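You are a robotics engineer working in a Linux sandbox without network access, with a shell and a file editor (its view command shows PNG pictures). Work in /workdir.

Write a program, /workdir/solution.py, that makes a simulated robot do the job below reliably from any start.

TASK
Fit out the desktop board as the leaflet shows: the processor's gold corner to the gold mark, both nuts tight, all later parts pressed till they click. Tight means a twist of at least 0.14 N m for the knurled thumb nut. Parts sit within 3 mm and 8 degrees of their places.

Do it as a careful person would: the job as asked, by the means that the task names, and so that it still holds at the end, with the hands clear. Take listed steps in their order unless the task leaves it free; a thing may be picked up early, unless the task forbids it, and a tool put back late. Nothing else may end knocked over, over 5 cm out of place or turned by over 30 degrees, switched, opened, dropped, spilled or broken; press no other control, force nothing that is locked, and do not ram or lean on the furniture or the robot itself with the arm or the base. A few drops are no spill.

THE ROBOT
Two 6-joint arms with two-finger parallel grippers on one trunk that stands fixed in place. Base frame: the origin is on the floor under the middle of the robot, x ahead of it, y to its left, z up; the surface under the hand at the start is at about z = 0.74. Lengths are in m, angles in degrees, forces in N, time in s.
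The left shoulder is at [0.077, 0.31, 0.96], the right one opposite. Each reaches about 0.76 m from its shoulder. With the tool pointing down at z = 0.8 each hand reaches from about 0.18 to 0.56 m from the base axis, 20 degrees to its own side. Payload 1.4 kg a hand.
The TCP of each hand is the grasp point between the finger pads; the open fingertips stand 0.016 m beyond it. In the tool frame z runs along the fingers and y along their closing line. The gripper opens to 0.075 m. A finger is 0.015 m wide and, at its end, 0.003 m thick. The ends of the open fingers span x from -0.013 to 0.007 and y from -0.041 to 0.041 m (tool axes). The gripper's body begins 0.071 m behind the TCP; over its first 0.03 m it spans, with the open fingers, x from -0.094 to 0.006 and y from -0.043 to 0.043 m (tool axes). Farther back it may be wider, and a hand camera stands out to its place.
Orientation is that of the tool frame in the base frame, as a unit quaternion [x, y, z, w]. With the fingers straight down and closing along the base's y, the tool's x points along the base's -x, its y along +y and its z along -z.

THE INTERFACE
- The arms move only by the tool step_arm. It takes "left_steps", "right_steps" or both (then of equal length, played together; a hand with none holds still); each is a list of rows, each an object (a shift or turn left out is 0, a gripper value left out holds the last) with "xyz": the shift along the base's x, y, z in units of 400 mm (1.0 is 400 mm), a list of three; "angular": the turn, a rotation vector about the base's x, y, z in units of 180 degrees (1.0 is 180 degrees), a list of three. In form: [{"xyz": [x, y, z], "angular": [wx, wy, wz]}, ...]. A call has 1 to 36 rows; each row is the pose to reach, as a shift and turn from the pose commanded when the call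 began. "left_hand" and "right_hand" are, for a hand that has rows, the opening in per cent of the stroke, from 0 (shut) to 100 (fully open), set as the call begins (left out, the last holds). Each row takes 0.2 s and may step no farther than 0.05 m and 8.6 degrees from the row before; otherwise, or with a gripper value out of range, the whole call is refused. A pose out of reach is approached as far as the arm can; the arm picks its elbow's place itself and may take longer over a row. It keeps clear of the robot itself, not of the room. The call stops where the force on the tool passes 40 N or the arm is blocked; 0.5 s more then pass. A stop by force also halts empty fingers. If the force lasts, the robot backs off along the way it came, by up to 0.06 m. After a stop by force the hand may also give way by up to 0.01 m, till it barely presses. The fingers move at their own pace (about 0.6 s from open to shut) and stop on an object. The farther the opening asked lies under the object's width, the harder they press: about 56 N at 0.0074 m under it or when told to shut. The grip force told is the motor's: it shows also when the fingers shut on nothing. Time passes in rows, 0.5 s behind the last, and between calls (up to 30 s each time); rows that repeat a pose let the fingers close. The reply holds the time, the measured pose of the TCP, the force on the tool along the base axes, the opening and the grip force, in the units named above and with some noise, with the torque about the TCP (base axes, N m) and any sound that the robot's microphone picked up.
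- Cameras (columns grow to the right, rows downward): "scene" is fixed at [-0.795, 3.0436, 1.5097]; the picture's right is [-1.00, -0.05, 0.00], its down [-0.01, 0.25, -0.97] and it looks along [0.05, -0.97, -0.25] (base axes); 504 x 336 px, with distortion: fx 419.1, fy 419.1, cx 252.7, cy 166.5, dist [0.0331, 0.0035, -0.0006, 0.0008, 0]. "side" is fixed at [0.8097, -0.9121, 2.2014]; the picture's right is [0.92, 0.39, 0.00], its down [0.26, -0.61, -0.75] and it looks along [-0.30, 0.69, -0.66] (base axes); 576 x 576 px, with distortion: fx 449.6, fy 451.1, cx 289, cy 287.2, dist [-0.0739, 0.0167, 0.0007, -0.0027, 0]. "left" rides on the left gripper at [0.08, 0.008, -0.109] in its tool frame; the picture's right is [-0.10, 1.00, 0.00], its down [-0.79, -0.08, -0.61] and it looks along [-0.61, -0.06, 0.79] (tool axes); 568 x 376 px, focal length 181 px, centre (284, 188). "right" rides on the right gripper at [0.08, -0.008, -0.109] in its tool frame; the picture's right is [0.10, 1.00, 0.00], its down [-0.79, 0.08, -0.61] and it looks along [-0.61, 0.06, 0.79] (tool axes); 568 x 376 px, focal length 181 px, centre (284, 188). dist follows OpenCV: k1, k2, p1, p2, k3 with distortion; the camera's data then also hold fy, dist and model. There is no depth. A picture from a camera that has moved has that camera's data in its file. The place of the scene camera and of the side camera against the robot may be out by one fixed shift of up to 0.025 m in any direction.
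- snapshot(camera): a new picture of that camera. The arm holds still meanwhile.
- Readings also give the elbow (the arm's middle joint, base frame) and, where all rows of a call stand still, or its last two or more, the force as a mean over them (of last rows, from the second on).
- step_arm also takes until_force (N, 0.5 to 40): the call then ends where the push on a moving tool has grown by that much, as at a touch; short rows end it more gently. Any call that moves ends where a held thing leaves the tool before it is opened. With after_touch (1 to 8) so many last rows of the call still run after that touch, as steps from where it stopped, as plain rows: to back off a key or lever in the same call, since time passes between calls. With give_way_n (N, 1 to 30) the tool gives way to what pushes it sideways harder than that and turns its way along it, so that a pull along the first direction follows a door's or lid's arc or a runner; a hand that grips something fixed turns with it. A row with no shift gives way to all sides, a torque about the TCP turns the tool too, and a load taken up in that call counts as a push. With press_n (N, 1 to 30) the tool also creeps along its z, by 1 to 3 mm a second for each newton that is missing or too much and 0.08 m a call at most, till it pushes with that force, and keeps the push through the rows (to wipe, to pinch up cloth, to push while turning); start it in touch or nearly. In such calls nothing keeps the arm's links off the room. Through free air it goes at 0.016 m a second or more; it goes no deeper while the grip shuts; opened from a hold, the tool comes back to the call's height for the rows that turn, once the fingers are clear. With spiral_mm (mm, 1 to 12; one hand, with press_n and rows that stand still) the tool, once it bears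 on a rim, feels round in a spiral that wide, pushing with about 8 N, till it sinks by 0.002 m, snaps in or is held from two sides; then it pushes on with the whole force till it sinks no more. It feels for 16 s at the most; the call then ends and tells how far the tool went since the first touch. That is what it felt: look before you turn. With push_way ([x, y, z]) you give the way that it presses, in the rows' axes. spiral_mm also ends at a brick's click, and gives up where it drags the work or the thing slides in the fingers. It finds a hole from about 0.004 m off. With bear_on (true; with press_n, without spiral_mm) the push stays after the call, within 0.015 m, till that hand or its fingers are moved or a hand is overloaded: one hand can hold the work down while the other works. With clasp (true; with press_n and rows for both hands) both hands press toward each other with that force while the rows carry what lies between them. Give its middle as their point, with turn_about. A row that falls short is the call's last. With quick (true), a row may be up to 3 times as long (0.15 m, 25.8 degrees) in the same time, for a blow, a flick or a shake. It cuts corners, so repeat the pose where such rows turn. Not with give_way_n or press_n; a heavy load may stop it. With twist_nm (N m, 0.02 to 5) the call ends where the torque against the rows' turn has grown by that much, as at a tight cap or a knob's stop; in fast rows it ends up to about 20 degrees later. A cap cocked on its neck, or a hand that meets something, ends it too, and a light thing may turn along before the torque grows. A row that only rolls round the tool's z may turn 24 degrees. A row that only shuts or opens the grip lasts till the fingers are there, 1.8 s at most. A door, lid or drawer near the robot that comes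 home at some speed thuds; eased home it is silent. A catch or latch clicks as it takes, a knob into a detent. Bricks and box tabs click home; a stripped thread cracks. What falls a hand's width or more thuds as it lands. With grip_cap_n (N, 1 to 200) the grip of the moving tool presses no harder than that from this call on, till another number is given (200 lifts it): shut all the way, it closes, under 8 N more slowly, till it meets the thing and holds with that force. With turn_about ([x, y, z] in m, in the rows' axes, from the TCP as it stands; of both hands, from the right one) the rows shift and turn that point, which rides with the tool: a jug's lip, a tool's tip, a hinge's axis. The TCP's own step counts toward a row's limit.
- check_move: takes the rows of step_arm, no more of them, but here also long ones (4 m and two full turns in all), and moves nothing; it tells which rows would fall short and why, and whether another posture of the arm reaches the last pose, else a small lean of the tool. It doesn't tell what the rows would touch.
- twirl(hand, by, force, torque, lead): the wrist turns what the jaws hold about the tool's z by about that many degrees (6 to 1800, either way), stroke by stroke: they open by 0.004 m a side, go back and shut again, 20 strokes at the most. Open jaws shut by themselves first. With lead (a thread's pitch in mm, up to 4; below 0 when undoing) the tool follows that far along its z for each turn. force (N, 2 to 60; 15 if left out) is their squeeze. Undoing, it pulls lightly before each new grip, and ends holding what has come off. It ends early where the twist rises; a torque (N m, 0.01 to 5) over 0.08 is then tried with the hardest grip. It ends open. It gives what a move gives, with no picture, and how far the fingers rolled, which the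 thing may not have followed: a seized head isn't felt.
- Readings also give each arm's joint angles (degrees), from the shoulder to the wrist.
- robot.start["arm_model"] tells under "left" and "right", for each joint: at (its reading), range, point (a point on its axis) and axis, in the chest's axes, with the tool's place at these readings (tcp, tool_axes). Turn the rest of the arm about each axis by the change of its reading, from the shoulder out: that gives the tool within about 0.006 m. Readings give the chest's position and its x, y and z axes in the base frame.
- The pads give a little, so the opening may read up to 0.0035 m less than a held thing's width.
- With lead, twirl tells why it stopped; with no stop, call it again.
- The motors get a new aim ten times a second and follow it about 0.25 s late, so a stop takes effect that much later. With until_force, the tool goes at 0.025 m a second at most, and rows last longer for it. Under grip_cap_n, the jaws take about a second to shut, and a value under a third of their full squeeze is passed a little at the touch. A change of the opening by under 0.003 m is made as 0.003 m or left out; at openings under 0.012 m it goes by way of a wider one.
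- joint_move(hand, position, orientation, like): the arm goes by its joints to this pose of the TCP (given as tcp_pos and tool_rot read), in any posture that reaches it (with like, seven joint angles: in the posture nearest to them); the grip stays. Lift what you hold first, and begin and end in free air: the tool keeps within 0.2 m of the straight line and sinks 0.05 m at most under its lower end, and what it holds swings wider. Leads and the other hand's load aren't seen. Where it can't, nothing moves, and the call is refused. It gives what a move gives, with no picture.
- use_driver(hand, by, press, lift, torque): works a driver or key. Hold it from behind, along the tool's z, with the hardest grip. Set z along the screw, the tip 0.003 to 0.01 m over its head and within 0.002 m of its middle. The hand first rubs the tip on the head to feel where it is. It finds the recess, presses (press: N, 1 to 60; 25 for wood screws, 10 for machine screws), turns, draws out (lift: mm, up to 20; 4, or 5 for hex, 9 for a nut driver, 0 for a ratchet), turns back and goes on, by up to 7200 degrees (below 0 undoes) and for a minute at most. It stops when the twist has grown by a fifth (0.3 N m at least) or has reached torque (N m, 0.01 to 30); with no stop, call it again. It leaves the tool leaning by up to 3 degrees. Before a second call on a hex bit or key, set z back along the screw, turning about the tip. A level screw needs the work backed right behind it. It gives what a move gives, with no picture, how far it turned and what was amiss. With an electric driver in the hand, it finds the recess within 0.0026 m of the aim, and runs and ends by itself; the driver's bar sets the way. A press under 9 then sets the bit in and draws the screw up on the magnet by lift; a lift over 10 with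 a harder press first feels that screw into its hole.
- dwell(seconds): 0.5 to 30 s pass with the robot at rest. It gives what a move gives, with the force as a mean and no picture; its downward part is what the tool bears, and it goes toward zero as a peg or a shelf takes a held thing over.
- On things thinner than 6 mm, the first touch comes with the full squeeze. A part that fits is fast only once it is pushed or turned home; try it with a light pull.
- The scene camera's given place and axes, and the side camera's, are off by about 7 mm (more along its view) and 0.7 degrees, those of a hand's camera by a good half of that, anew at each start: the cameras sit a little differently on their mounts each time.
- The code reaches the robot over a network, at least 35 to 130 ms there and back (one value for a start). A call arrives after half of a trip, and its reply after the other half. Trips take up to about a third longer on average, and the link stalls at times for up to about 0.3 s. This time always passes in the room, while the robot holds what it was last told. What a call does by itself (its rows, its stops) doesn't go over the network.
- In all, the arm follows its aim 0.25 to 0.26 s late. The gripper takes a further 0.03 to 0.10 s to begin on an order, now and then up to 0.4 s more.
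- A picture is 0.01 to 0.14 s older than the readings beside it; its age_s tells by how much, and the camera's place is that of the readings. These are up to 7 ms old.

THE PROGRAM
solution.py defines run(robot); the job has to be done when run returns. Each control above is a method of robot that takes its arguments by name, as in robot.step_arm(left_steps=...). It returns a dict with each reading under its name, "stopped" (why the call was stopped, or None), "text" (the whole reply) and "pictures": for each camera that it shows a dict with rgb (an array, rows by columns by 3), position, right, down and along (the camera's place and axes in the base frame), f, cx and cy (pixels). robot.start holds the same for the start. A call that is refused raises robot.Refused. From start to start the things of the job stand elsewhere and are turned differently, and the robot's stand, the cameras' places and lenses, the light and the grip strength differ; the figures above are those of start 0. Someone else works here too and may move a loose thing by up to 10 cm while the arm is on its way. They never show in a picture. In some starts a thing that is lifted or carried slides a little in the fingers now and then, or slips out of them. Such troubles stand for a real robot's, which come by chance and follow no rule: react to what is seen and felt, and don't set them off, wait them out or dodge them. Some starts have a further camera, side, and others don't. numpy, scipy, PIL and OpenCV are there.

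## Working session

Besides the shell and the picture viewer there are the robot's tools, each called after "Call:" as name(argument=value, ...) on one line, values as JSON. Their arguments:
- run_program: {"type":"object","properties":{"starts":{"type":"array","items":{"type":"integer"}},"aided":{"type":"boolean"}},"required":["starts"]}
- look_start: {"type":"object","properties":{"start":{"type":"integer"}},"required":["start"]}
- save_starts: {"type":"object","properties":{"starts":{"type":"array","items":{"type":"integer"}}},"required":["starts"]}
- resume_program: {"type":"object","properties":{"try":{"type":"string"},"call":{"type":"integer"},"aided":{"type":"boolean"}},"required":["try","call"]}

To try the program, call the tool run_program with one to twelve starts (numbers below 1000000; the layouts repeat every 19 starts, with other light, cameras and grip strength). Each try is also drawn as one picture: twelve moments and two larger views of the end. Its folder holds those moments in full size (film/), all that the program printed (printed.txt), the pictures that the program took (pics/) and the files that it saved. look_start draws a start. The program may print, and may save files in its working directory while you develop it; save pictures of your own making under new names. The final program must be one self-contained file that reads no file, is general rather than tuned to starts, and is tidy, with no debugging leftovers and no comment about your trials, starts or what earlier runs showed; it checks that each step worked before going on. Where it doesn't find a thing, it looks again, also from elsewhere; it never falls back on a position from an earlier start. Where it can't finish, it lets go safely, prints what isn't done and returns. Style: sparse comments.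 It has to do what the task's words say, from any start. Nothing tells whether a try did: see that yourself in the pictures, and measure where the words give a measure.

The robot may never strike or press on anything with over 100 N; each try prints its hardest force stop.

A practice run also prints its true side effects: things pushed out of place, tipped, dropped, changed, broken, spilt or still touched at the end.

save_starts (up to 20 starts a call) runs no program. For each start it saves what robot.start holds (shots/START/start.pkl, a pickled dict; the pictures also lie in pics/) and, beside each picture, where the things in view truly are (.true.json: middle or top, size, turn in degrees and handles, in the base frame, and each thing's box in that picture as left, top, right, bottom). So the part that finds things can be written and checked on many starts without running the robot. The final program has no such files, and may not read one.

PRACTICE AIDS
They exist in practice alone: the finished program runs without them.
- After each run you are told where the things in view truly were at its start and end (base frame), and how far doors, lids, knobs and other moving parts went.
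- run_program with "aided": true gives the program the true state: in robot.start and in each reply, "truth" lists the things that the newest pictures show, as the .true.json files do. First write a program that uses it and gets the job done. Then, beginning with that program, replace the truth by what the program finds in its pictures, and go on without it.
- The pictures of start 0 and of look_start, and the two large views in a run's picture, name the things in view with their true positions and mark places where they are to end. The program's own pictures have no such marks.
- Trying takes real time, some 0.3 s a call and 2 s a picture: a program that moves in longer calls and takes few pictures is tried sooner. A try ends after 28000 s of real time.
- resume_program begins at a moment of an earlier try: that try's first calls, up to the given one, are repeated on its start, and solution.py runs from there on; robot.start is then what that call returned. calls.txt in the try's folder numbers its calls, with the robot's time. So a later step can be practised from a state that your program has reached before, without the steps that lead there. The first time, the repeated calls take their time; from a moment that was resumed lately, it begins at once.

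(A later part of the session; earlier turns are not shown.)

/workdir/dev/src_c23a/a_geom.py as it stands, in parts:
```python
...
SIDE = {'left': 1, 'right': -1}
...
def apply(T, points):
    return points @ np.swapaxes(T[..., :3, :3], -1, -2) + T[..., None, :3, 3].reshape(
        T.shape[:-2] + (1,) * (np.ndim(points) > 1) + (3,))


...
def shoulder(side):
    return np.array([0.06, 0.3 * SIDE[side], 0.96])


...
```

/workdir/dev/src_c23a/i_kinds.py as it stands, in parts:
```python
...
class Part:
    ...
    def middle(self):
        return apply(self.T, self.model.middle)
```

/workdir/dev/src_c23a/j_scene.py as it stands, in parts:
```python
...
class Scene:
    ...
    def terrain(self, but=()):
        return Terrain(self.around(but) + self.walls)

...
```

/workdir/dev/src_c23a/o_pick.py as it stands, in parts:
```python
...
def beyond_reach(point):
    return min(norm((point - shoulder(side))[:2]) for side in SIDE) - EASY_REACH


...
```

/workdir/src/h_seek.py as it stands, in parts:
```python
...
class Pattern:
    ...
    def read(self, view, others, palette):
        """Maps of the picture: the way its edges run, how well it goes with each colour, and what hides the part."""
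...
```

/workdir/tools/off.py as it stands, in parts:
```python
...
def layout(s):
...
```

```bash
cd /workdir && cat src/j_scene.py src/g_terrain.py
```

```text
# ---------------------------------------------------------------- what lies where

class Scene:
    def __init__(self, board, kinds, views):
        self.board, self.views = board, list(views)
        self.parts = [Part(kind, k) for kind in kinds for k in range(len(kind.seats))]
        self.yaws = np.arctan2(board[1, 0], board[0, 0]) + np.arange(-16, 16.1, 1) * DEG
        self.pads, self.walls = [], []
        self.find_ground()

    def things(self, but=()):
        return [(p.model, p.T) for p in self.parts if p.T is not None and p.state != 'held' and p not in but]

    def around(self, but=()):
        return [(BOARD, self.board)] + self.pads + self.things(but)

    def terrain(self, but=()):
        return Terrain(self.around(but) + self.walls)

    def loose(self, but):
        """The room beside the parts that a touch would shift or topple."""
        return Terrain(self.things([p for p in self.parts if p is but or p.state == 'seated']), 0)

    def covered(self, view):
        return view.blocked | outline_mask(view.camera, bodies_of([(BOARD, self.board)] + view.hand + self.walls), 1)

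    def backdrop(self, view):
        """The pixels that show the hand, the board or what is beyond the table."""
        if view.backdrop is None:
            sight = rays(view.camera, np.stack(np.indices((HEIGHT, WIDTH), np.float32)[::-1], -1))
            ground = view.camera[:3, 3] + sight * ((TABLE_Z - view.camera[2, 3]) / np.minimum(sight[..., 2:], -1e-6))
            ground = (ground - self.board[:3, 3]) @ self.board[:3, :2]
            within = lambda low, high: ((ground > low) & (ground < high)).all(-1)
            pads = outline_mask(view.camera, bodies_of(self.pads))
            rim = np.ones((5, 5))
            zones = (within(self.mat[0] - 0.008, self.mat[1] + 0.008) & (cv2.erode(pads, rim) == 0), cv2.dilate(pads, rim) > 0,
                     ~within(self.mat[0] + 0.008, self.mat[1] - 0.008) & (cv2.erode(pads, rim) == 0))
            view.strange = strangeness(view, zones)
            view.backdrop = self.covered(view) | ~within(*self.table)
        return view.backdrop

    def hider(self, but=()):
        bodies, masks = bodies_of(self.things(but)), {}

        def hidden(view):
            if view not in masks:
                masks[view] = self.backdrop(view) | outline_mask(view.camera, bodies, 1)
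            return masks[view]
        return hidden

    def grounds(self, views):
        """A chart of some views, with how much the mat, a pad and the bare table show at each place of it."""
        chart = Chart(views, TABLE_Z + 0.003, self.covered)
        seen = [tones(v.crop((0, 0, WIDTH, HEIGHT))) for v in views]
        mat, pink = [chart.blend([np.float32(likeness(s, colour * 0.9, 0.35, 0.2) > -4) for s in seen]) for colour in GROUNDS[:2]]
        return chart, mat, pink, [np.clip((-s[..., 2] - 0.135) / 0.06, -1, 1) for s in seen]

    def find_pad(self, k, views, grounds):
        """Finds the rack on the left or the pad on the right, and with it the parts that come on it."""
        (chart, mat, pink, wood), model = grounds, (RACK, PAD)[k]
        local = (chart.points - self.board[:3, 3]) @ self.board[:3, :2]
        inside = ((local > self.mat[0] - 0.012) & (local < self.mat[1] + 0.012)).all(-1) & ((local[..., 1] < 0) == k)
        votes = np.where(inside, pink, 0) - mat - np.maximum(chart.blend(wood), 0)
        guesses = [best_place(chart, votes, self.yaws, [(*np.c_[model.low, model.high][:2], 1)])] + [T for _, T in self.pads[k:k + 1]]
        covariance = spread(np.array([4, 4, 0.05]), np.array([0.05, 0.05, 1.5]))
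        clear = clearest(views, guesses[-1][:3, 3], 0.1, self.covered, 3)
        T = max((Fit(model, T, covariance, clear, lambda v: v.hand, (2, 1, 1)) for T in guesses), key=lambda f: f.share * f.count).T
        self.pads[k:k + 1] = [(model, T)]
        self.floor = Terrain([(BOARD, self.board)] + self.pads)
        for part in self.parts:
            if part.state == 'home' and part.home[0] == k:
                part.T = T @ pose(p=np.array(part.home[1]) * MM)

    def find_ground(self):
        """Finds the mat, the two pads on it and the leaflet behind."""
        chart, mat, _, wood = grounds = self.grounds(self.views)
        local = (chart.points - self.board[:3, 3]) @ self.board[:3, :2]
        on_mat = morph(mat > 0.6, cv2.MORPH_OPEN, 0.008) & (abs(local) < (0.3, 0.5)).all(-1)
        low, high = self.mat = np.percentile(local[on_mat], (0.3, 99.7), axis=0)
        for k in (0, 1):
            self.find_pad(k, self.views, grounds)
        bodies = bodies_of(self.things())
        votes = np.maximum(chart.blend(wood, [outline_mask(v.camera, bodies, 3) for v in self.views]), 2 * mat - 1)
        votes *= (local[..., 0] > 0.125) & (abs(local[..., 1]) < 0.36)
        edge = [((-0.012, 0.05), (-0.235, 0.235), 1), ((0, 0.05), (-0.21, 0.21), -1)]
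        self.walls.append((LEAFLET, best_place(chart, votes, self.yaws, edge)))
        self.table = low - (0.03, 0.03), high + (0.16, 0.012)
        self.on_table = ((local > self.table[0]) & (local < self.table[1])).all(-1)

    def level(self, places):
        return self.floor.height(places)

    def settle(self, kind, T):
        """Lets a part sink and tip till it rests on what lies under it."""
        for _ in range(2):
            points, middle = apply(T, kind.hull), apply(T, kind.model.middle)
            slopes = np.c_[np.ones(len(points)), (points - middle)[:, 1::-1] * (1, -1)]
            step = linprog((1, 0, 0), -slopes, points[:, 2] - self.level(points), bounds=[(None, None)] + [(-0.2, 0.2)] * 2).x
            T = pose(rotmat([*step[1:], 0]), middle + step[0] * Z) @ shifted(T, -middle)
        return T

    def search(self, kind, views, place, reach, hidden, most=1):
        """The likeliest poses of a part within reach of a place, each with its score and the share of it that agrees."""
        views = clearest(views, place, kind.radius, hidden, 3)
        match = Match(kind.skin, views, place, 1.5 * kind.radius + reach, hidden)
        step = max(0.004, kind.radius / 5)
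        offsets = np.arange(-int(reach / step), int(reach / step) + 1) * step
        at = place + np.array(list(itertools.product(offsets, offsets, [0])))
        at[:, 2] = np.minimum(self.level(at), TABLE_Z + 0.005)
        starts, odds, found = [], [], []
        for rest in kind.rests:
            turns = kind.turns if rest in ('up', 'down') else 1
            yaws = np.arange(0, 2 * np.pi / turns - 0.01, np.pi / 8) if turns else np.zeros(1)
            poses = kind.lying(rest, yaws[:, None], at)
            score = match.rate(poses.reshape(-1, 4, 4))[0].reshape(len(yaws), -1)
            best = np.argsort(-score.max(1))[:4 + 2 * most]
            starts.append(poses[best, score.argmax(1)[best]])
            odds += [1 if rest in kind.usual else 0.8] * len(best)
        poses, scores = match.climb(np.vstack(starts), step / 2, np.pi / 16)
        for k in np.argsort(-scores * odds):
            if len(found) < most and all(kind.apart(poses[k], f[0])[1] > 25 * DEG for f in found):
                (score,), (area,) = match.rate(poses[[k]])
                (wider,), (wide_area,) = match.rate(poses[[k]], 1.35)
                score = (score - max(0, wider - score + 0.2 * (wide_area - area))) * odds[k]
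                found.append((poses[k], score, score / (area + 0.05 * kind.radius ** 2)))
        return found

    def blobs(self, views, hidden):
        """The places on the table that show something unknown, each with its size, and how well each place is seen."""
        chart = Chart(views, TABLE_Z + 0.01, hidden)
        strange = chart.blend([v.strange for v in views]) * self.on_table
        return peaks(blur(strange, 1) > 0.45, chart, 0.0022, 0.009), chart

    def unexplained(self, views):
        """The places on the mat that show something unknown, or that no view shows well."""
        found, chart = self.blobs(views, self.hider())
        local = (chart.points - self.board[:3, 3]) @ self.board[:3, :2]
        free = self.terrain().height(chart.points) < TABLE_Z + 0.012
        unseen = (chart.seen < 0.08) & free & ((local > self.mat[0]) & (local < self.mat[1])).all(-1) & (abs(local) > 0.13).any(-1)
        gaps = peaks(unseen, chart, 0.007, 0.06)
        return [place for place, size in found if size > 0.004][:5] + [place for place, _ in gaps][:4]

    def review(self, views, but):
        """Checks the loose parts that these views show well, and gives up those that have been moved."""
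        moved_parts = []
        for part in self.parts:
            if views and part is not but and part.state == 'loose' and part.T is not None:
                hidden, view = self.hider([part]), views[0]
                if sharpness(view, part.middle) > 0.4 and in_sight(view, apply(part.T, part.kind.hull), hidden(view)).all():
                    if self.search(part.kind, views, part.middle, 0.006, hidden)[0][2] < 0.1:
                        moved_parts.append(part)
        for part in moved_parts:
            note('gone', part.kind.name, part.middle)
            part.lose(part.middle)

    def find_missing(self, views, least=0.15):
        if views and any(part.T is None for part in self.parts):
            self.find([part for part in self.parts if part.T is None], views, least)

    def find(self, parts, views, least=0.15):
        """Looks for parts all over the table. What explains the most is taken first."""
        for part in parts:
            part.T, part.trust = None, 0
        hidden, found = self.hider(), []
        for place, size in self.blobs(views, hidden)[0]:
            for kind in {p.kind: 0 for p in parts}:
                sizes = np.sort(kind.model.high - kind.model.low)
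                if size > 0.12 * sizes[1]:
                    found.append((kind, *self.search(kind, views, place, 0.005 + 0.25 * kind.radius, hidden)[0], None))
        while found:
            best = max(found, key=lambda f: f[2] * max(f[3], 0))
            found = [f for f in found if f is not best]
            kind, T, score, share, judged = best
            place = apply(T, kind.model.middle)
            waiting = [p for p in parts if p.kind is kind and p.T is None and all(norm(place - d) > 0.012 for d in p.decoys)]
            if share < least or not waiting:
                continue
            if judged is hidden:
                waiting[0].T, waiting[0].trust = T, share
                hidden = self.hider()
            elif all(norm(place - p.middle) > 0.4 * (kind.radius + p.kind.radius) or p.state == 'held'
                     for p in self.parts if p.T is not None):
                found.append((kind, *self.search(kind, views, place, 0.004, hidden)[0], hidden))


# ---------------------------------------------------------------- room for the hands

class Terrain:
    """The height of everything on the table and of the robot's trunk, and how far points are from it."""

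    CORNER, PITCH, SHAPE = np.array([0.08, -0.8]), 0.0015, (620, 1040)
    RADII = np.array([0, 1.5, 3, 4.5, 7.5, 12, 18, 24, 33, 45]) * MM

    def __init__(self, things, level=TABLE_Z):
        height = np.full(self.SHAPE, level, np.float32)
        bodies = [apply(T, s.corners) for model, T in things for s in model.solids if s.hard] + [s.corners for s in TRUNK]
        for corners in sorted(bodies, key=lambda c: c[:, 2].max()):
            if corners[:, 2].max() > level:
                outline = cv2.convexHull(np.round((corners[:, 1::-1] - self.CORNER[::-1]) / self.PITCH * 16).astype(np.int32))
                cv2.fillConvexPoly(height, outline, float(corners[:, 2].max()), shift=4)
        levels = [height]
        for step in np.round(np.diff(self.RADII) / self.PITCH).astype(int):
            levels.append(cv2.dilate(levels[-1], cv2.getStructuringElement(cv2.MORPH_ELLIPSE, (2 * step + 1,) * 2)))
        self.levels = np.stack(levels, -1)
        self.reach = np.r_[0, (self.RADII[1:] + self.RADII[:-1]) / 2].astype(np.float32)

    def height(self, points, level=0):
        cells = np.clip(np.round((points[..., :2] - self.CORNER) / self.PITCH).astype(int), 0, np.subtract(self.SHAPE, 1))
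        return self.levels[cells[..., 0], cells[..., 1], level]

    def distance(self, points):
        """Negative within things."""
        if points.size > 300000:
            return np.concatenate([self.distance(half) for half in np.array_split(points, 2)])
        above = points[..., 2:].astype(np.float32) - self.height(points, slice(None))
        beside = np.hypot(self.reach, np.maximum(above, 0)).min(-1)
        return np.where(above[..., 0] < 0, above[..., 0], np.minimum(beside, self.RADII[-1]))

    def clearance(self, poses, balls):
        """The least distance of balls, given as x, y, z and radius, at each of the poses."""
        return (self.distance(apply(poses, balls[..., :3])) - balls[..., 3]).min(-1)

    def headroom(self, poses, balls):
        """As clearance, but allowing for things that lie on the table unknown."""
        points = apply(poses, balls[..., :3])
        return (np.minimum(self.distance(points), points[..., 2] - TABLE_Z - 0.025) - balls[..., 3]).min(-1)


def finger_outline():
    """Points on both shut fingers from the tips upward, then more on their edges."""
    z, back, inner, outer = np.array(FINGER)[::-1].T
    points = []
    for k, level in enumerate((15.5, 11, 7, 2, -4, -12, -21, -31, -42, -54, -8, -16.5, -26, -36.5, -48)):
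        rear = np.interp(level, z, back)
        for x in np.linspace(rear, 5.5, 3 + int(-rear / 22) if k < 10 else 2):
            for y in (np.interp(level, z, inner), np.interp(level, z, outer))[7 < level < 15:]:
                points += [(x, s * y, level, level < 0) for s in (1, -1)]
    return np.array(points) * MM


def body_outline():
    """The gripper's body, the camera with its bracket, and the wrist."""
    points = [(x, y, -71, 0) for x in np.linspace(-94, 6, 6) for y in np.linspace(-43, 43, 5)]
    points += [(x, y, -101, 0) for x in (-94, -44, 6) for y in (-44, 0, 44)]
    points += [(87, 0, -118, 19), (62, 0, -133, 10), (35, 0, -149, 10), (8, 0, -160, 14)]
    points += [(-44 + 24 * np.cos(a), 24 * np.sin(a), z, 16) for a in np.arange(6) * np.pi / 3 for z in (-125, -165, -200)]
    return np.array(points) * MM


LINK_RADIUS = 0.05
FINGER_BALLS, BODY_BALLS = finger_outline(), body_outline()
SLIDER_BALLS = MM * np.array([(x, y, z, 0) for x in (-78, -50, -22, 6) for y in (-26, 26) for z in (-62, -76)])


def opened(balls, opening):
    return balls + np.sign(balls) * (0, 0.5, 0, 0) * np.asarray(opening)[..., None, None]


def hand_balls(opening):
    return np.vstack([opened(FINGER_BALLS, opening), opened(SLIDER_BALLS, opening), BODY_BALLS])


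def hand_distance(points, opening, slack=0):
    """How far points in the tool frame are from the fingers, which may open by slack, and from the rest of the hand."""
    x, y, z = np.moveaxis(points, -1, 0) / np.float32(MM)
    y = abs(y)
    gap = y - opening / MM / 2
    outer = np.maximum(5.3 - 0.18 * z, 2.5 - 0.41 * z) + slack / MM / 2
    finger = np.max([x - 5.5, 0.66 * z - 0.75 * x - 14.9, z - 15, -76 - z, -gap, gap - outer], 0)
    body = np.max([x - 14, -94 - x, np.minimum(y - 44, gap - 26 - slack / MM / 2), z + 60, -230 - z], 0)
    camera = np.max([x - 106, -x, y - 20, z + 99, -175 - z], 0)
    return finger * MM, np.minimum(body, camera) * MM


def link_balls(side, q):
    """Balls of LINK_RADIUS along the upper arm and the forearm."""
    origins = chain(side, q)[1]
    return np.stack([origins[..., j, :] * (1 - t) + origins[..., j + 1, :] * t
                     for j in (1, 2) for t in (0.25, 0.5, 0.75, 1)] + [origins[..., 4, :]], -2)
```

```bash
cd /workdir && cat t143.py; cat src/l_plan.py; ls shots/18 shots/18/pics 2>/dev/null; ls runs/049_start151 | head -50
```

```text
exec(open('/workdir/tools/off.py').read())
def note(*a,**k): pass
CASES={14:'long0 long1',0:'squa',1:'star',3:'buzz',8:'secu',9:'fan',12:'star',13:'secu',15:'long1 secu',17:'long1 star',18:'long1'}
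for s in eval(sys.argv[1]):
    if s not in CASES: continue
    job=layout(s);job.grasps=grasps_cached
    for part in job.scene.parts:
        k=[p for p in job.scene.parts if p.kind is part.kind].index(part)
        if part.T is not None and any(c in (part.kind.name[:4],part.kind.name[:4]+str(k)) for c in CASES[s].split()):
            out=[];t=time.time();at=part.middle
            def lift(hand,p,e,g,a,over=0): out.append('PICK' if over<.01 else 'ASIDE');raise Done
            def drag(p,pl,most=np.inf):
                f=[w for h in job.hands.values() for w in job.draggings(h,p,pl,most)]
                if not f: out.append('nodrag');return False
                c,h,g,sh,d=min(f,key=lambda w:w[0]);out.append('%s(%d,%d)'%('hook' if d else 'top',*sh[:2]*1e3));p.T=shifted(p.T,sh*.9);return True
            job.lift=lift;job.drag=drag
            b=Planner.best
            def best(s_,st):
                r=b(s_,st);out.append('%.0f'%r.cost);return r
            Planner.best=best
            try:
                for _ in range(4): job.pick(part,job.planner(part))
            except Done: pass
            except Stuck: out.append('STUCK')
            Planner.best=b
            print(s,part.kind.name[:6],(at[:2]*1e3).round(),' '.join(out),'%.0fs'%(time.time()-t),flush=True)
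        part.T=job.scene.board@part.seat;part.state='seated'


# ---------------------------------------------------------------- planning

PICKING, HANDING, LETTING_GO = 0.008, 0.012, 0.005
STAND_OFF, HAND_OVER, PINCH = 0.05, 2.5, 0.0015
LAYING = {'clock cell': 14, 'drive heat sink': 7, 'stick drive': 4, 'long heat sink': 4}


def meeting_poses(side):
    """Poses of the giving hand in the air between the two arms."""
    draw = np.random.default_rng(0).uniform
    q = draw((-58, 0, -45, -70, -70, -110), (-20, 60, 50, 75, 70, 110), (120000, 6)) * DEG * (SIDE[side], 1, 1, 1, 1, 1)
    T = fk(side, q)
    return T[(abs(T[:, :3, 3] - (0.39, 0, 0.93)) < (0.08, 0.1, 0.08)).all(1) & (T[:, 2, 2] < 0.35)][:5000]


MEETINGS = {side: meeting_poses(side) for side in SIDE}


def in_view(kind, load, eyes, hands, terrain=None):
    """For each camera's place, the share of a part that it sees past some hands, given as pose and opening."""
    marks, normals = apply(load, kind.skin.points[::7]), kind.skin.normals[::7] @ load[:3, :3].T
    back = eyes[:, None] - marks
    ray = marks[:, None] + back[:, :, None] * np.geomspace(0.02, 0.8, 14)[:, None]
    free = np.all([np.minimum(*hand_distance(apply(inv(tool), ray), opening)).min(2) > 0 for tool, opening in hands], 0)
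    if terrain is not None:
        free &= (ray[..., 2] > terrain.height(ray)).all(2)
    facing = np.maximum((back * normals).sum(2) / norm(back) / norm(normals), 0)
    return (facing * free).mean(1) / np.maximum(facing.mean(1), np.sqrt(0.25 * facing.mean(1)))


def rate_holds(cal, side, grasps, poses, terrain, slack, loose=None, slant=0.55):
    """The cost of holding the part at each pose in each grasp.

    In a seat the fingertips need room both ways: opened, and squeezed into the part's outline."""
    cost = np.full((len(poses), len(grasps)), np.inf, np.float32)
    upward = np.float32(poses[:, 2, :3]) @ np.float32(grasps.G[:, 1:3, :3]).transpose(1, 2, 0)
    pairs = np.argwhere((upward[1] < 0.05) & (abs(upward[0]) < slant))
    for at, held in [batch.T for batch in np.array_split(pairs, 1 + len(pairs) // 6000)]:
        tools, width = poses[at] @ inv(grasps.G[held]), grasps.width[held]
        room = cal.reach(side, tools)[1]
        ok = np.flatnonzero(room > 0.5 * DEG)
        gaps = [width[ok] + slack] + [np.maximum(width[ok] - 0.003, 0)] * (slack == LETTING_GO)
        tips = np.min([terrain.clearance(shifted(tools[ok], 0.0012 * Z), opened(FINGER_BALLS[:40], gap)) for gap in gaps], 0)
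        ok, tips = ok[tips >= 0], tips[tips >= 0]
        fingers = opened(FINGER_BALLS, width[ok] + slack)
        near = terrain.clearance(shifted(tools[ok], 0.003 * Z), fingers)
        far = np.minimum(terrain.clearance(tools[ok], BODY_BALLS), terrain.clearance(tools[ok], opened(SLIDER_BALLS, width[ok] + slack)))
        total = 2 * lack(room[ok], 9 * DEG) + 2 * lack(near, 0.006) + 2 * lack(far, 0.016) + 0.6 * (1 + tools[ok, 2, 2])
        total += 6 * lack(room[ok], 3.5 * DEG)
        if slack == LETTING_GO:
            eye = (tools[ok] @ cal.mount(side))[:, 2, 3] - poses[at[ok], 2, 3]
            total += 3 * lack(tips, 0.0038) + 3 * lack(near, 0.004) + 3 * lack(eye, 0.09)
        if loose is not None:
            total += 8 * lack(np.minimum(loose.clearance(tools[ok], fingers), loose.clearance(tools[ok], BODY_BALLS) - 0.006), 0.013)
        cost[at[ok], held[ok]] = np.where((near > -0.0007) & (far > 0.003), total, np.inf)
    return cost


def rate_stations(*arguments, extra=0):
    """For each grasp the cost of holding the part at the best of some poses, and which pose that is."""
    cost = rate_holds(*arguments) + np.reshape(extra, (-1, 1))
    return cost.min(0), cost.argmin(0)


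def rate_picks(cal, side, grasps, poses, terrain, loose):
    """Like rate_holds, for taking a part up. The bracket of a card that lies flat gives no hold."""
    pinches = (grasps.width < PINCH) & (poses[:, 2, 2:3] < 0.9)
    return np.where(pinches, np.inf, rate_holds(cal, side, grasps, poses, terrain, PICKING, loose))


def rate_seats(cal, side, grasps, seats, terrain, extra=0):
    lean, short = norm(seats[:, 2, :2] - seats[0, 2, :2]), norm(seats[:, :3, 3] - seats[0, :3, 3]) > 0
    return rate_stations(cal, side, grasps, seats, terrain, LETTING_GO, extra=extra + 1.5 * short + 10 * lean)


def hands_apart(first, second):
    """The least distance between two hands that hold one part, with a discount on that of their bodies."""
    gaps = []
    for one, other in ((first, second), (second, first)):
        M = np.float32(one.G @ inv(other.G))
        balls = [opened(FINGER_BALLS[:12], other.width), opened(FINGER_BALLS[::3], other.width + HANDING),
                 opened(FINGER_BALLS[1::3], other.width + HANDING), opened(SLIDER_BALLS[::3], other.width + HANDING)]
        width = np.float32(one.width)[:, None]
        fingers, body = hand_distance(apply(M, np.float32(np.concatenate(balls, 1)[..., :3])), width, HANDING)
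        bodies = np.minimum(*hand_distance(apply(M, np.float32(BODY_BALLS[::2, :3])), width, HANDING)) - BODY_BALLS[::2, 3]
        gaps += [fingers.min(1), body.min(1) / 2.5, bodies.min(1) / 2.5]
    return np.min(gaps, 0)


def rate_pairs(first, second):
    facing = (first.G[:, 2, :3] * second.G[:, 2, :3]).sum(1)
    cost, ok = np.full(len(facing), np.inf), np.flatnonzero(facing < 0.55)
    if len(ok):
        gap = hands_apart(first[ok], second[ok])
        cost[ok] = np.where(gap > 0.0022, HAND_OVER + 6 * lack(gap, 0.007) + 2 * np.maximum(facing[ok], 0), np.inf)
    return cost


def varied(cost, most):
    """Some of the cheaper choices, not all alike."""
    noisy = cost - 0.7 * np.random.default_rng(0).gumbel(size=len(cost))
    chosen = np.union1d(np.argsort(noisy)[:most], np.argsort(cost)[:most // 10])
    return chosen[np.isfinite(cost[chosen])]


class Step:
    """A grasp of one arm and what comes next: the seat, a meeting at which the other arm takes over, or a rest on the mat."""

    def __init__(self, side, grasp, cost, meeting=None, taker=None, rest=None):
        self.side, self.grasp, self.cost, self.meeting, self.taker, self.rest = side, grasp, cost, meeting, taker, rest


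class Planner:
    """Finds the grasps by which a part gets to its seat: one, or more with hand-overs in the air or a rest on the mat."""

    def __init__(self, cal, scene, part, grasps):
        self.cal, self.scene, self.part, self.kind, self.grasps = cal, scene, part, part.kind, grasps
        self.seats, self.terrain, self.loose = scene.board @ part.seat @ part.kind.seatings, scene.terrain([part]), scene.loose(part)
        self.ends = {side: rate_seats(cal, side, grasps, self.seats, self.terrain)[0] + grasps.cost for side in SIDE}
        self.relays, self.rests, self.effort = {}, None, 1

    def spots(self, pitch):
        """Level places on the mat and the rack."""
        scene, terrain = self.scene, self.terrain
        spots = apply(scene.board, np.array(list(itertools.product(*[np.arange(*b, pitch) for b in scene.mat.T], [0]))))
        spots[:, 2] = terrain.height(spots)
        level = terrain.height(spots, -3) < np.minimum(spots[:, 2], TABLE_Z + 0.006) + 0.001
        edge = np.min([terrain.height(spots + 0.013 * way) for way in (X, Y, -X, -Y)], 0) < spots[:, 2] - 0.001
        rack = (spots[:, 1] > scene.board[1, 3]) & ~edge & (self.kind.name != 'thumb nut')
        return spots[level & (spots[:, 0] > 0.33) & ((spots[:, 2] < TABLE_Z + 0.002) | rack)]

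    def free(self, poses):
        """Those poses at which the part lies clear of everything."""
        if len(poses) > 4000:
            return np.vstack([self.free(half) for half in np.array_split(poses, 2)])
        outline = apply(poses, self.kind.hull[::3])
        return poses[(self.terrain.height(outline, 4).max(1) < outline[..., 2].min(1) + 0.002) & (self.loose.height(outline, 7).max(1) == 0)]

    def straight(self, poses):
        """For each pose at rest, the cost of taking the part from there straight to its seat."""
        cost = np.full(len(poses), np.inf)
        for side, chosen in [(side, varied(self.ends[side], 100)) for side in SIDE]:
            picks = rate_picks(self.cal, side, self.grasps[chosen], poses, self.terrain, self.loose)
            cost = np.minimum(cost, (picks + self.ends[side][chosen]).min(1, initial=np.inf))
        return cost + 2 * (apply(poses, self.kind.hull)[..., 2].min(-1) > TABLE_Z + 0.002)

    def prospects(self, poses):
        """Roughly the cost of going on from each pose at rest. For hand-overs it is best if both arms can take the part."""
        grasps = self.grasps[varied(self.grasps.cost, 300)]
        picks = [(rate_picks(self.cal, side, grasps, poses, self.terrain, self.loose) + grasps.cost).min(1) for side in SIDE]
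        least = min(30, *[ends.min() for ends in self.ends.values()])
        return np.minimum(self.straight(poses), least + 5 + np.minimum(picks, 20).mean(0) + np.minimum(np.min(picks, 0), 30))

    def roughly(self, rate, poses):
        """The cost of some poses, allowing for a part that comes to lie a little off."""
        cost = rate(poses)
        shaken = [rate(pose(rz(yaw * DEG) @ poses[:, :3, :3], poses[:, :3, 3] + np.array([x, y, 0]) * MM))
                  for x, y, yaw in ((5, 0, 7), (-5, 0, 7), (0, 5, -7), (0, -5, -7))]
        return (cost + np.minimum(shaken, cost + 8).sum(0)) / 5

    def resting(self):
        """Poses on the mat from which a hand can take the part straight to its seat, each with the cost of that."""
        if self.rests is None:
            spots, chance, found = self.spots(0.02), np.random.default_rng(self.part.layings), []
            spots = spots[(self.terrain.height(spots, -1) < TABLE_Z + 0.012) & (spots[:, 0] < 0.62) & (abs(spots[:, 1]) < 0.42)]
            for rest in self.kind.steady:
                poses = self.kind.lying(rest, chance.uniform(0, 2 * np.pi, (12, len(spots))), spots).reshape(-1, 4, 4)
                poses = chance.permutation(self.free(poses))[:700 if self.kind.turns else 2000]
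                poses = poses[varied(self.straight(poses), 40)]
                found.append((poses, self.roughly(self.straight, poses)))
            self.rests = [np.concatenate(a) for a in zip(*found)]
        return self.rests

    def takers(self, side, relayed):
        """Grasps with the cost of all that follows them: the seating, or else one more hand-over."""
        if not relayed:
            chosen = varied(self.ends[side], 250 * self.effort)
            return self.grasps[chosen], self.ends[side][chosen]
        if side not in self.relays:
            last = varied(self.ends[OTHER[side]], 60)
            middle = varied(self.grasps.cost, 40000 * self.effort // max(len(last), 1))
            cost = np.full(len(middle), np.inf)
            for k in last:
                pairs = rate_pairs(self.grasps[middle], self.grasps[np.full(len(middle), k)])
                cost = np.minimum(cost, pairs + self.ends[OTHER[side]][k] + self.grasps.cost[middle] + 1)
            chosen = varied(cost, 250)
            self.relays[side] = self.grasps[middle[chosen]], cost[chosen]
        return self.relays[side]

    def meeting(self, side, given, taken):
        """The cost of the best pose in the air for a hand-over, and the giver's pose there."""
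        givers, across = MEETINGS[side], given.G[0] @ inv(taken.G[0])
        ready = across @ pose(p=-STAND_OFF * Z)
        eye = (ready @ self.cal.mount(OTHER[side]))[None, :3, 3]
        seen = in_view(self.kind, given.G[0], eye, [(np.eye(4), given.width[0]), (ready, taken.width[0] + HANDING)])[0]
        if seen < 0.25:
            return np.inf, None
        takers = givers @ across
        qa, qb = self.cal.reach(side, givers), self.cal.reach(OTHER[side], takers)
        back = pose(p=-STAND_OFF * Z)
        backed = self.cal.reach(OTHER[side], takers @ back)[1], self.cal.reach(side, givers @ back)[1] + 3 * DEG
        room = np.min([qa[1], qb[1], *backed, 72 * DEG - abs(qb[0][:, 0])], 0)
        cost = 2 * lack(room, 35 * DEG) + 0.3 * (2 + givers[:, 2, 2] + takers[:, 2, 2]) + abs(givers[:, 2, 3] - 0.87) * 4
        cost += 5 * lack(seen, 0.8) + 3 * lack(np.minimum(givers[:, 0, 3], takers[:, 0, 3]) - 0.28, 0.1)
        ok = np.argsort(np.where(room > 7 * DEG, cost, np.inf))[:min(120, (room > 7 * DEG).sum())]
        links = link_balls(side, qa[0][ok]), link_balls(OTHER[side], qb[0][ok])
        gaps = [norm(links[0][:, :, None] - links[1][:, None]).min((1, 2)) - 2 * LINK_RADIUS]
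        for tools, balls in ((givers[ok], links[1]), (takers[ok], links[0])):
            gaps += [np.minimum(*hand_distance(apply(inv(tools), balls), 0.075)).min(1) - LINK_RADIUS,
                     self.terrain.clearance(shifted(tools, -0.01 * Z), hand_balls(0.075)),
                     self.terrain.clearance(tools @ back @ pose(p=-0.015 * Z), BODY_BALLS)]
        ok = ok[np.min(gaps, 0) > 0.02]
        return (cost[ok[0]], givers[ok[0]]) if len(ok) else (np.inf, None)

    def best(self, starts):
        """The best first step. starts: for each arm the grasps it can begin with, their costs, and those of seating."""
        best = Step(None, None, np.inf)
        for side, (grasps, cost, seating) in starts.items():
            k = np.argmin(cost + seating)
            if cost[k] + seating[k] < best.cost:
                best = Step(side, grasps[[k]], cost[k] + seating[k])
        least, passing = min(ends.min() for ends in self.ends.values()), 4 * (self.kind.name == 'buzzer') + 1.5 * (self.kind.radius < 0.02)
        for side, (grasps, cost, _) in starts.items():
            before = cost + LAYING.get(self.kind.name, 2.5) + 3 * self.part.layings
            if before.min() + least + 1.5 < best.cost:
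                best = self.laying(side, grasps[varied(before, 150)], before[varied(before, 150)], best)
        for relayed in (False, True):
            for side, (grasps, cost, _) in starts.items():
                before = cost + passing * (1 + relayed)
                if before.min() + (HAND_OVER + 1.5) * (1 + relayed) < best.cost:
                    takers, after = self.takers(OTHER[side], relayed)
                    chosen = varied(before, 60000 * self.effort // max(len(after), 1))
                    best = self.handing(side, grasps[chosen], before[chosen], takers, after, best)
        if best.side is None and self.effort == 1 and min(cost.min() for _, cost, _ in starts.values()) + least < np.inf:
            self.relays, self.effort = {}, 2
            return self.best(starts)
        return best

    def laying(self, side, grasps, before, best):
        poses, after = self.resting()
        total = rate_holds(self.cal, side, grasps, shifted(poses, 0.002 * Z), self.terrain, PICKING, self.loose) + after[:, None] + before
        if total.min(initial=np.inf) >= best.cost:
            return best
        at, k = np.unravel_index(total.argmin(), total.shape)
        return Step(side, grasps[[k]], total[at, k], rest=poses[at])

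    def handing(self, side, givers, before, takers, after, best):
        total = (before[:, None] + after).ravel()
        order = np.argsort(total)[:np.isfinite(total).sum()]
        for first in range(0, len(order), 2500):
            batch = order[first:first + 2500]
            if total[batch[0]] + HAND_OVER + 1 > best.cost:
                break
            i, j = np.divmod(batch, len(after))
            cost = total[batch] + rate_pairs(givers[i], takers[j])
            for k in varied(cost, 10):
                if cost[k] + 0.6 < best.cost:
                    extra, meeting = self.meeting(side, givers[i[[k]]], takers[j[[k]]])
                    if cost[k] + extra < best.cost:
                        best = Step(side, givers[i[[k]]], cost[k] + extra, meeting, takers[j[[k]]])
        return best
shots/18:
pics
start.pkl

shots/18/pics:
000_left.json
000_left.png
000_left.true.json
000_right.json
000_right.png
000_right.true.json
000_scene.json
000_scene.png
000_scene.true.json
000_side.json
000_side.png
000_side.true.json
after_clock_cell.pkl
after_cooler.pkl
after_drive_heat_sink.pkl
after_fan.pkl
after_long_heat_sink.pkl
after_long_heat_sink1.pkl
after_memory_stick.pkl
after_processor.pkl
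after_socket_frame.pkl
after_square_heat_sink.pkl
after_stick_drive.pkl
after_survey.pkl
after_thumb_nut.pkl
after_thumb_nut1.pkl
calls.txt
film
film.png
log_00047.pkl
log_00072.pkl
log_00118.pkl
log_00164.pkl
log_00291.pkl
log_00397.pkl
log_00412.pkl
log_00462.pkl
log_00508.pkl
log_00559.pkl
log_00839.pkl
log_01119.pkl
log_01166.pkl
log_01205.pkl
log_01235.pkl
log_01450.pkl
notes.txt
pics
printed.txt
solution.py
state.pkl
```

```bash
cd /workdir && cat tools/off.py | head -60; cat > t164.py <<'E'
exec(open('/workdir/tools/off.py').read())
def note(*a,**k): pass
ims=[]
for s in range(19):
    job=layout(s);t=job.scene.terrain()
    h=t.levels[...,0];im=np.clip((h-0.735)/0.07*255,0,255).astype(np.uint8);im=cv2.cvtColor(im,cv2.COLOR_GRAY2BGR)
    px=lambda p:(int((p[1]+.8)/.0015),int((p[0]-.08)/.0015))
    for side in SIDE: cv2.circle(im,px(shoulder(side)),int(.66/.0015),(0,0,255),1)
    m=job.scene.mat;c=apply(job.scene.board,np.array([(m[0,0],m[0,1],0),(m[1,0],m[0,1],0),(m[1,0],m[1,1],0),(m[0,0],m[1,1],0)]))
    cv2.polylines(im,[np.array([px(p) for p in c])],True,(0,255,0),1)
    far=[]
    for p in job.scene.parts:
        if p.T is not None and p.state=='loose' and beyond_reach(p.middle)>0.025: cv2.putText(im,p.kind.name[:4],px(p.middle),0,.9,(0,255,255),2);far.append('%s(%d,%d)'%(p.kind.name[:4],*p.middle[:2]*1e3))
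    print(s,far)
    im=im[100:520,130:900][::-1,::-1].copy();cv2.putText(im,str(s),(5,30),0,1,(255,255,255),2)
    if s in(11,14,15,17,18,0):ims.append(im)
cv2.imwrite('v/a.png',np.vstack([np.hstack(ims[k:k+2]) for k in (0,2,4)]))
E
(ulimit -v 3000000; timeout 200 python3 -u t164.py)
```

```text
exec(open('/workdir/tools/dev.py').read())
def layout(s):
    f='data/job%d.pkl'%s
    if not os.path.exists(f):
        job=job_of('037_start39','after_processor');cal,V=data(s);job.cal=cal
        job.steps=leaflet();job.kinds=[k for st in job.steps for k in st]
        for h in job.hands.values(): h.cal=cal;h.q=h.aim=h.parking;h.part=None
        job.scene=Scene(cal.board,job.kinds,V);job.scene.find([p for p in job.scene.parts if p.state=='loose'],V)
        job.scene.floor=None;job.scene.views=[];job.library={};dump(job,f)
    return resume(NoRobot(),f)
class Done(Exception): pass
GR={}
def grasps_cached(kind):
    if kind.name not in GR: GR[kind.name]=grasps_of(kind)
    g=GR[kind.name];return Grasps(g.G,g.width,g.cost.copy(),g.play)
0 ['thum(736,-17)']
1 ['fan(744,-361)', 'buzz(714,-262)', 'star(701,90)']
2 []
3 ['buzz(732,-489)']
4 []
5 ['long(737,-440)']
6 []
7 ['fan(732,-416)']
8 ['secu(728,313)']
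9 ['fan(800,-340)']
10 []
11 ['fan(789,-339)', 'secu(709,126)']
12 []
13 ['thum(726,-346)', 'secu(701,87)']
14 []
15 ['thum(705,-76)', 'long(789,229)', 'secu(710,183)']
16 ['thum(704,-78)', 'fan(723,-345)']
17 ['fan(735,-415)', 'long(685,-532)', 'long(703,-53)', 'star(674,65)']
18 ['cool(771,-467)', 'long(752,213)']
```

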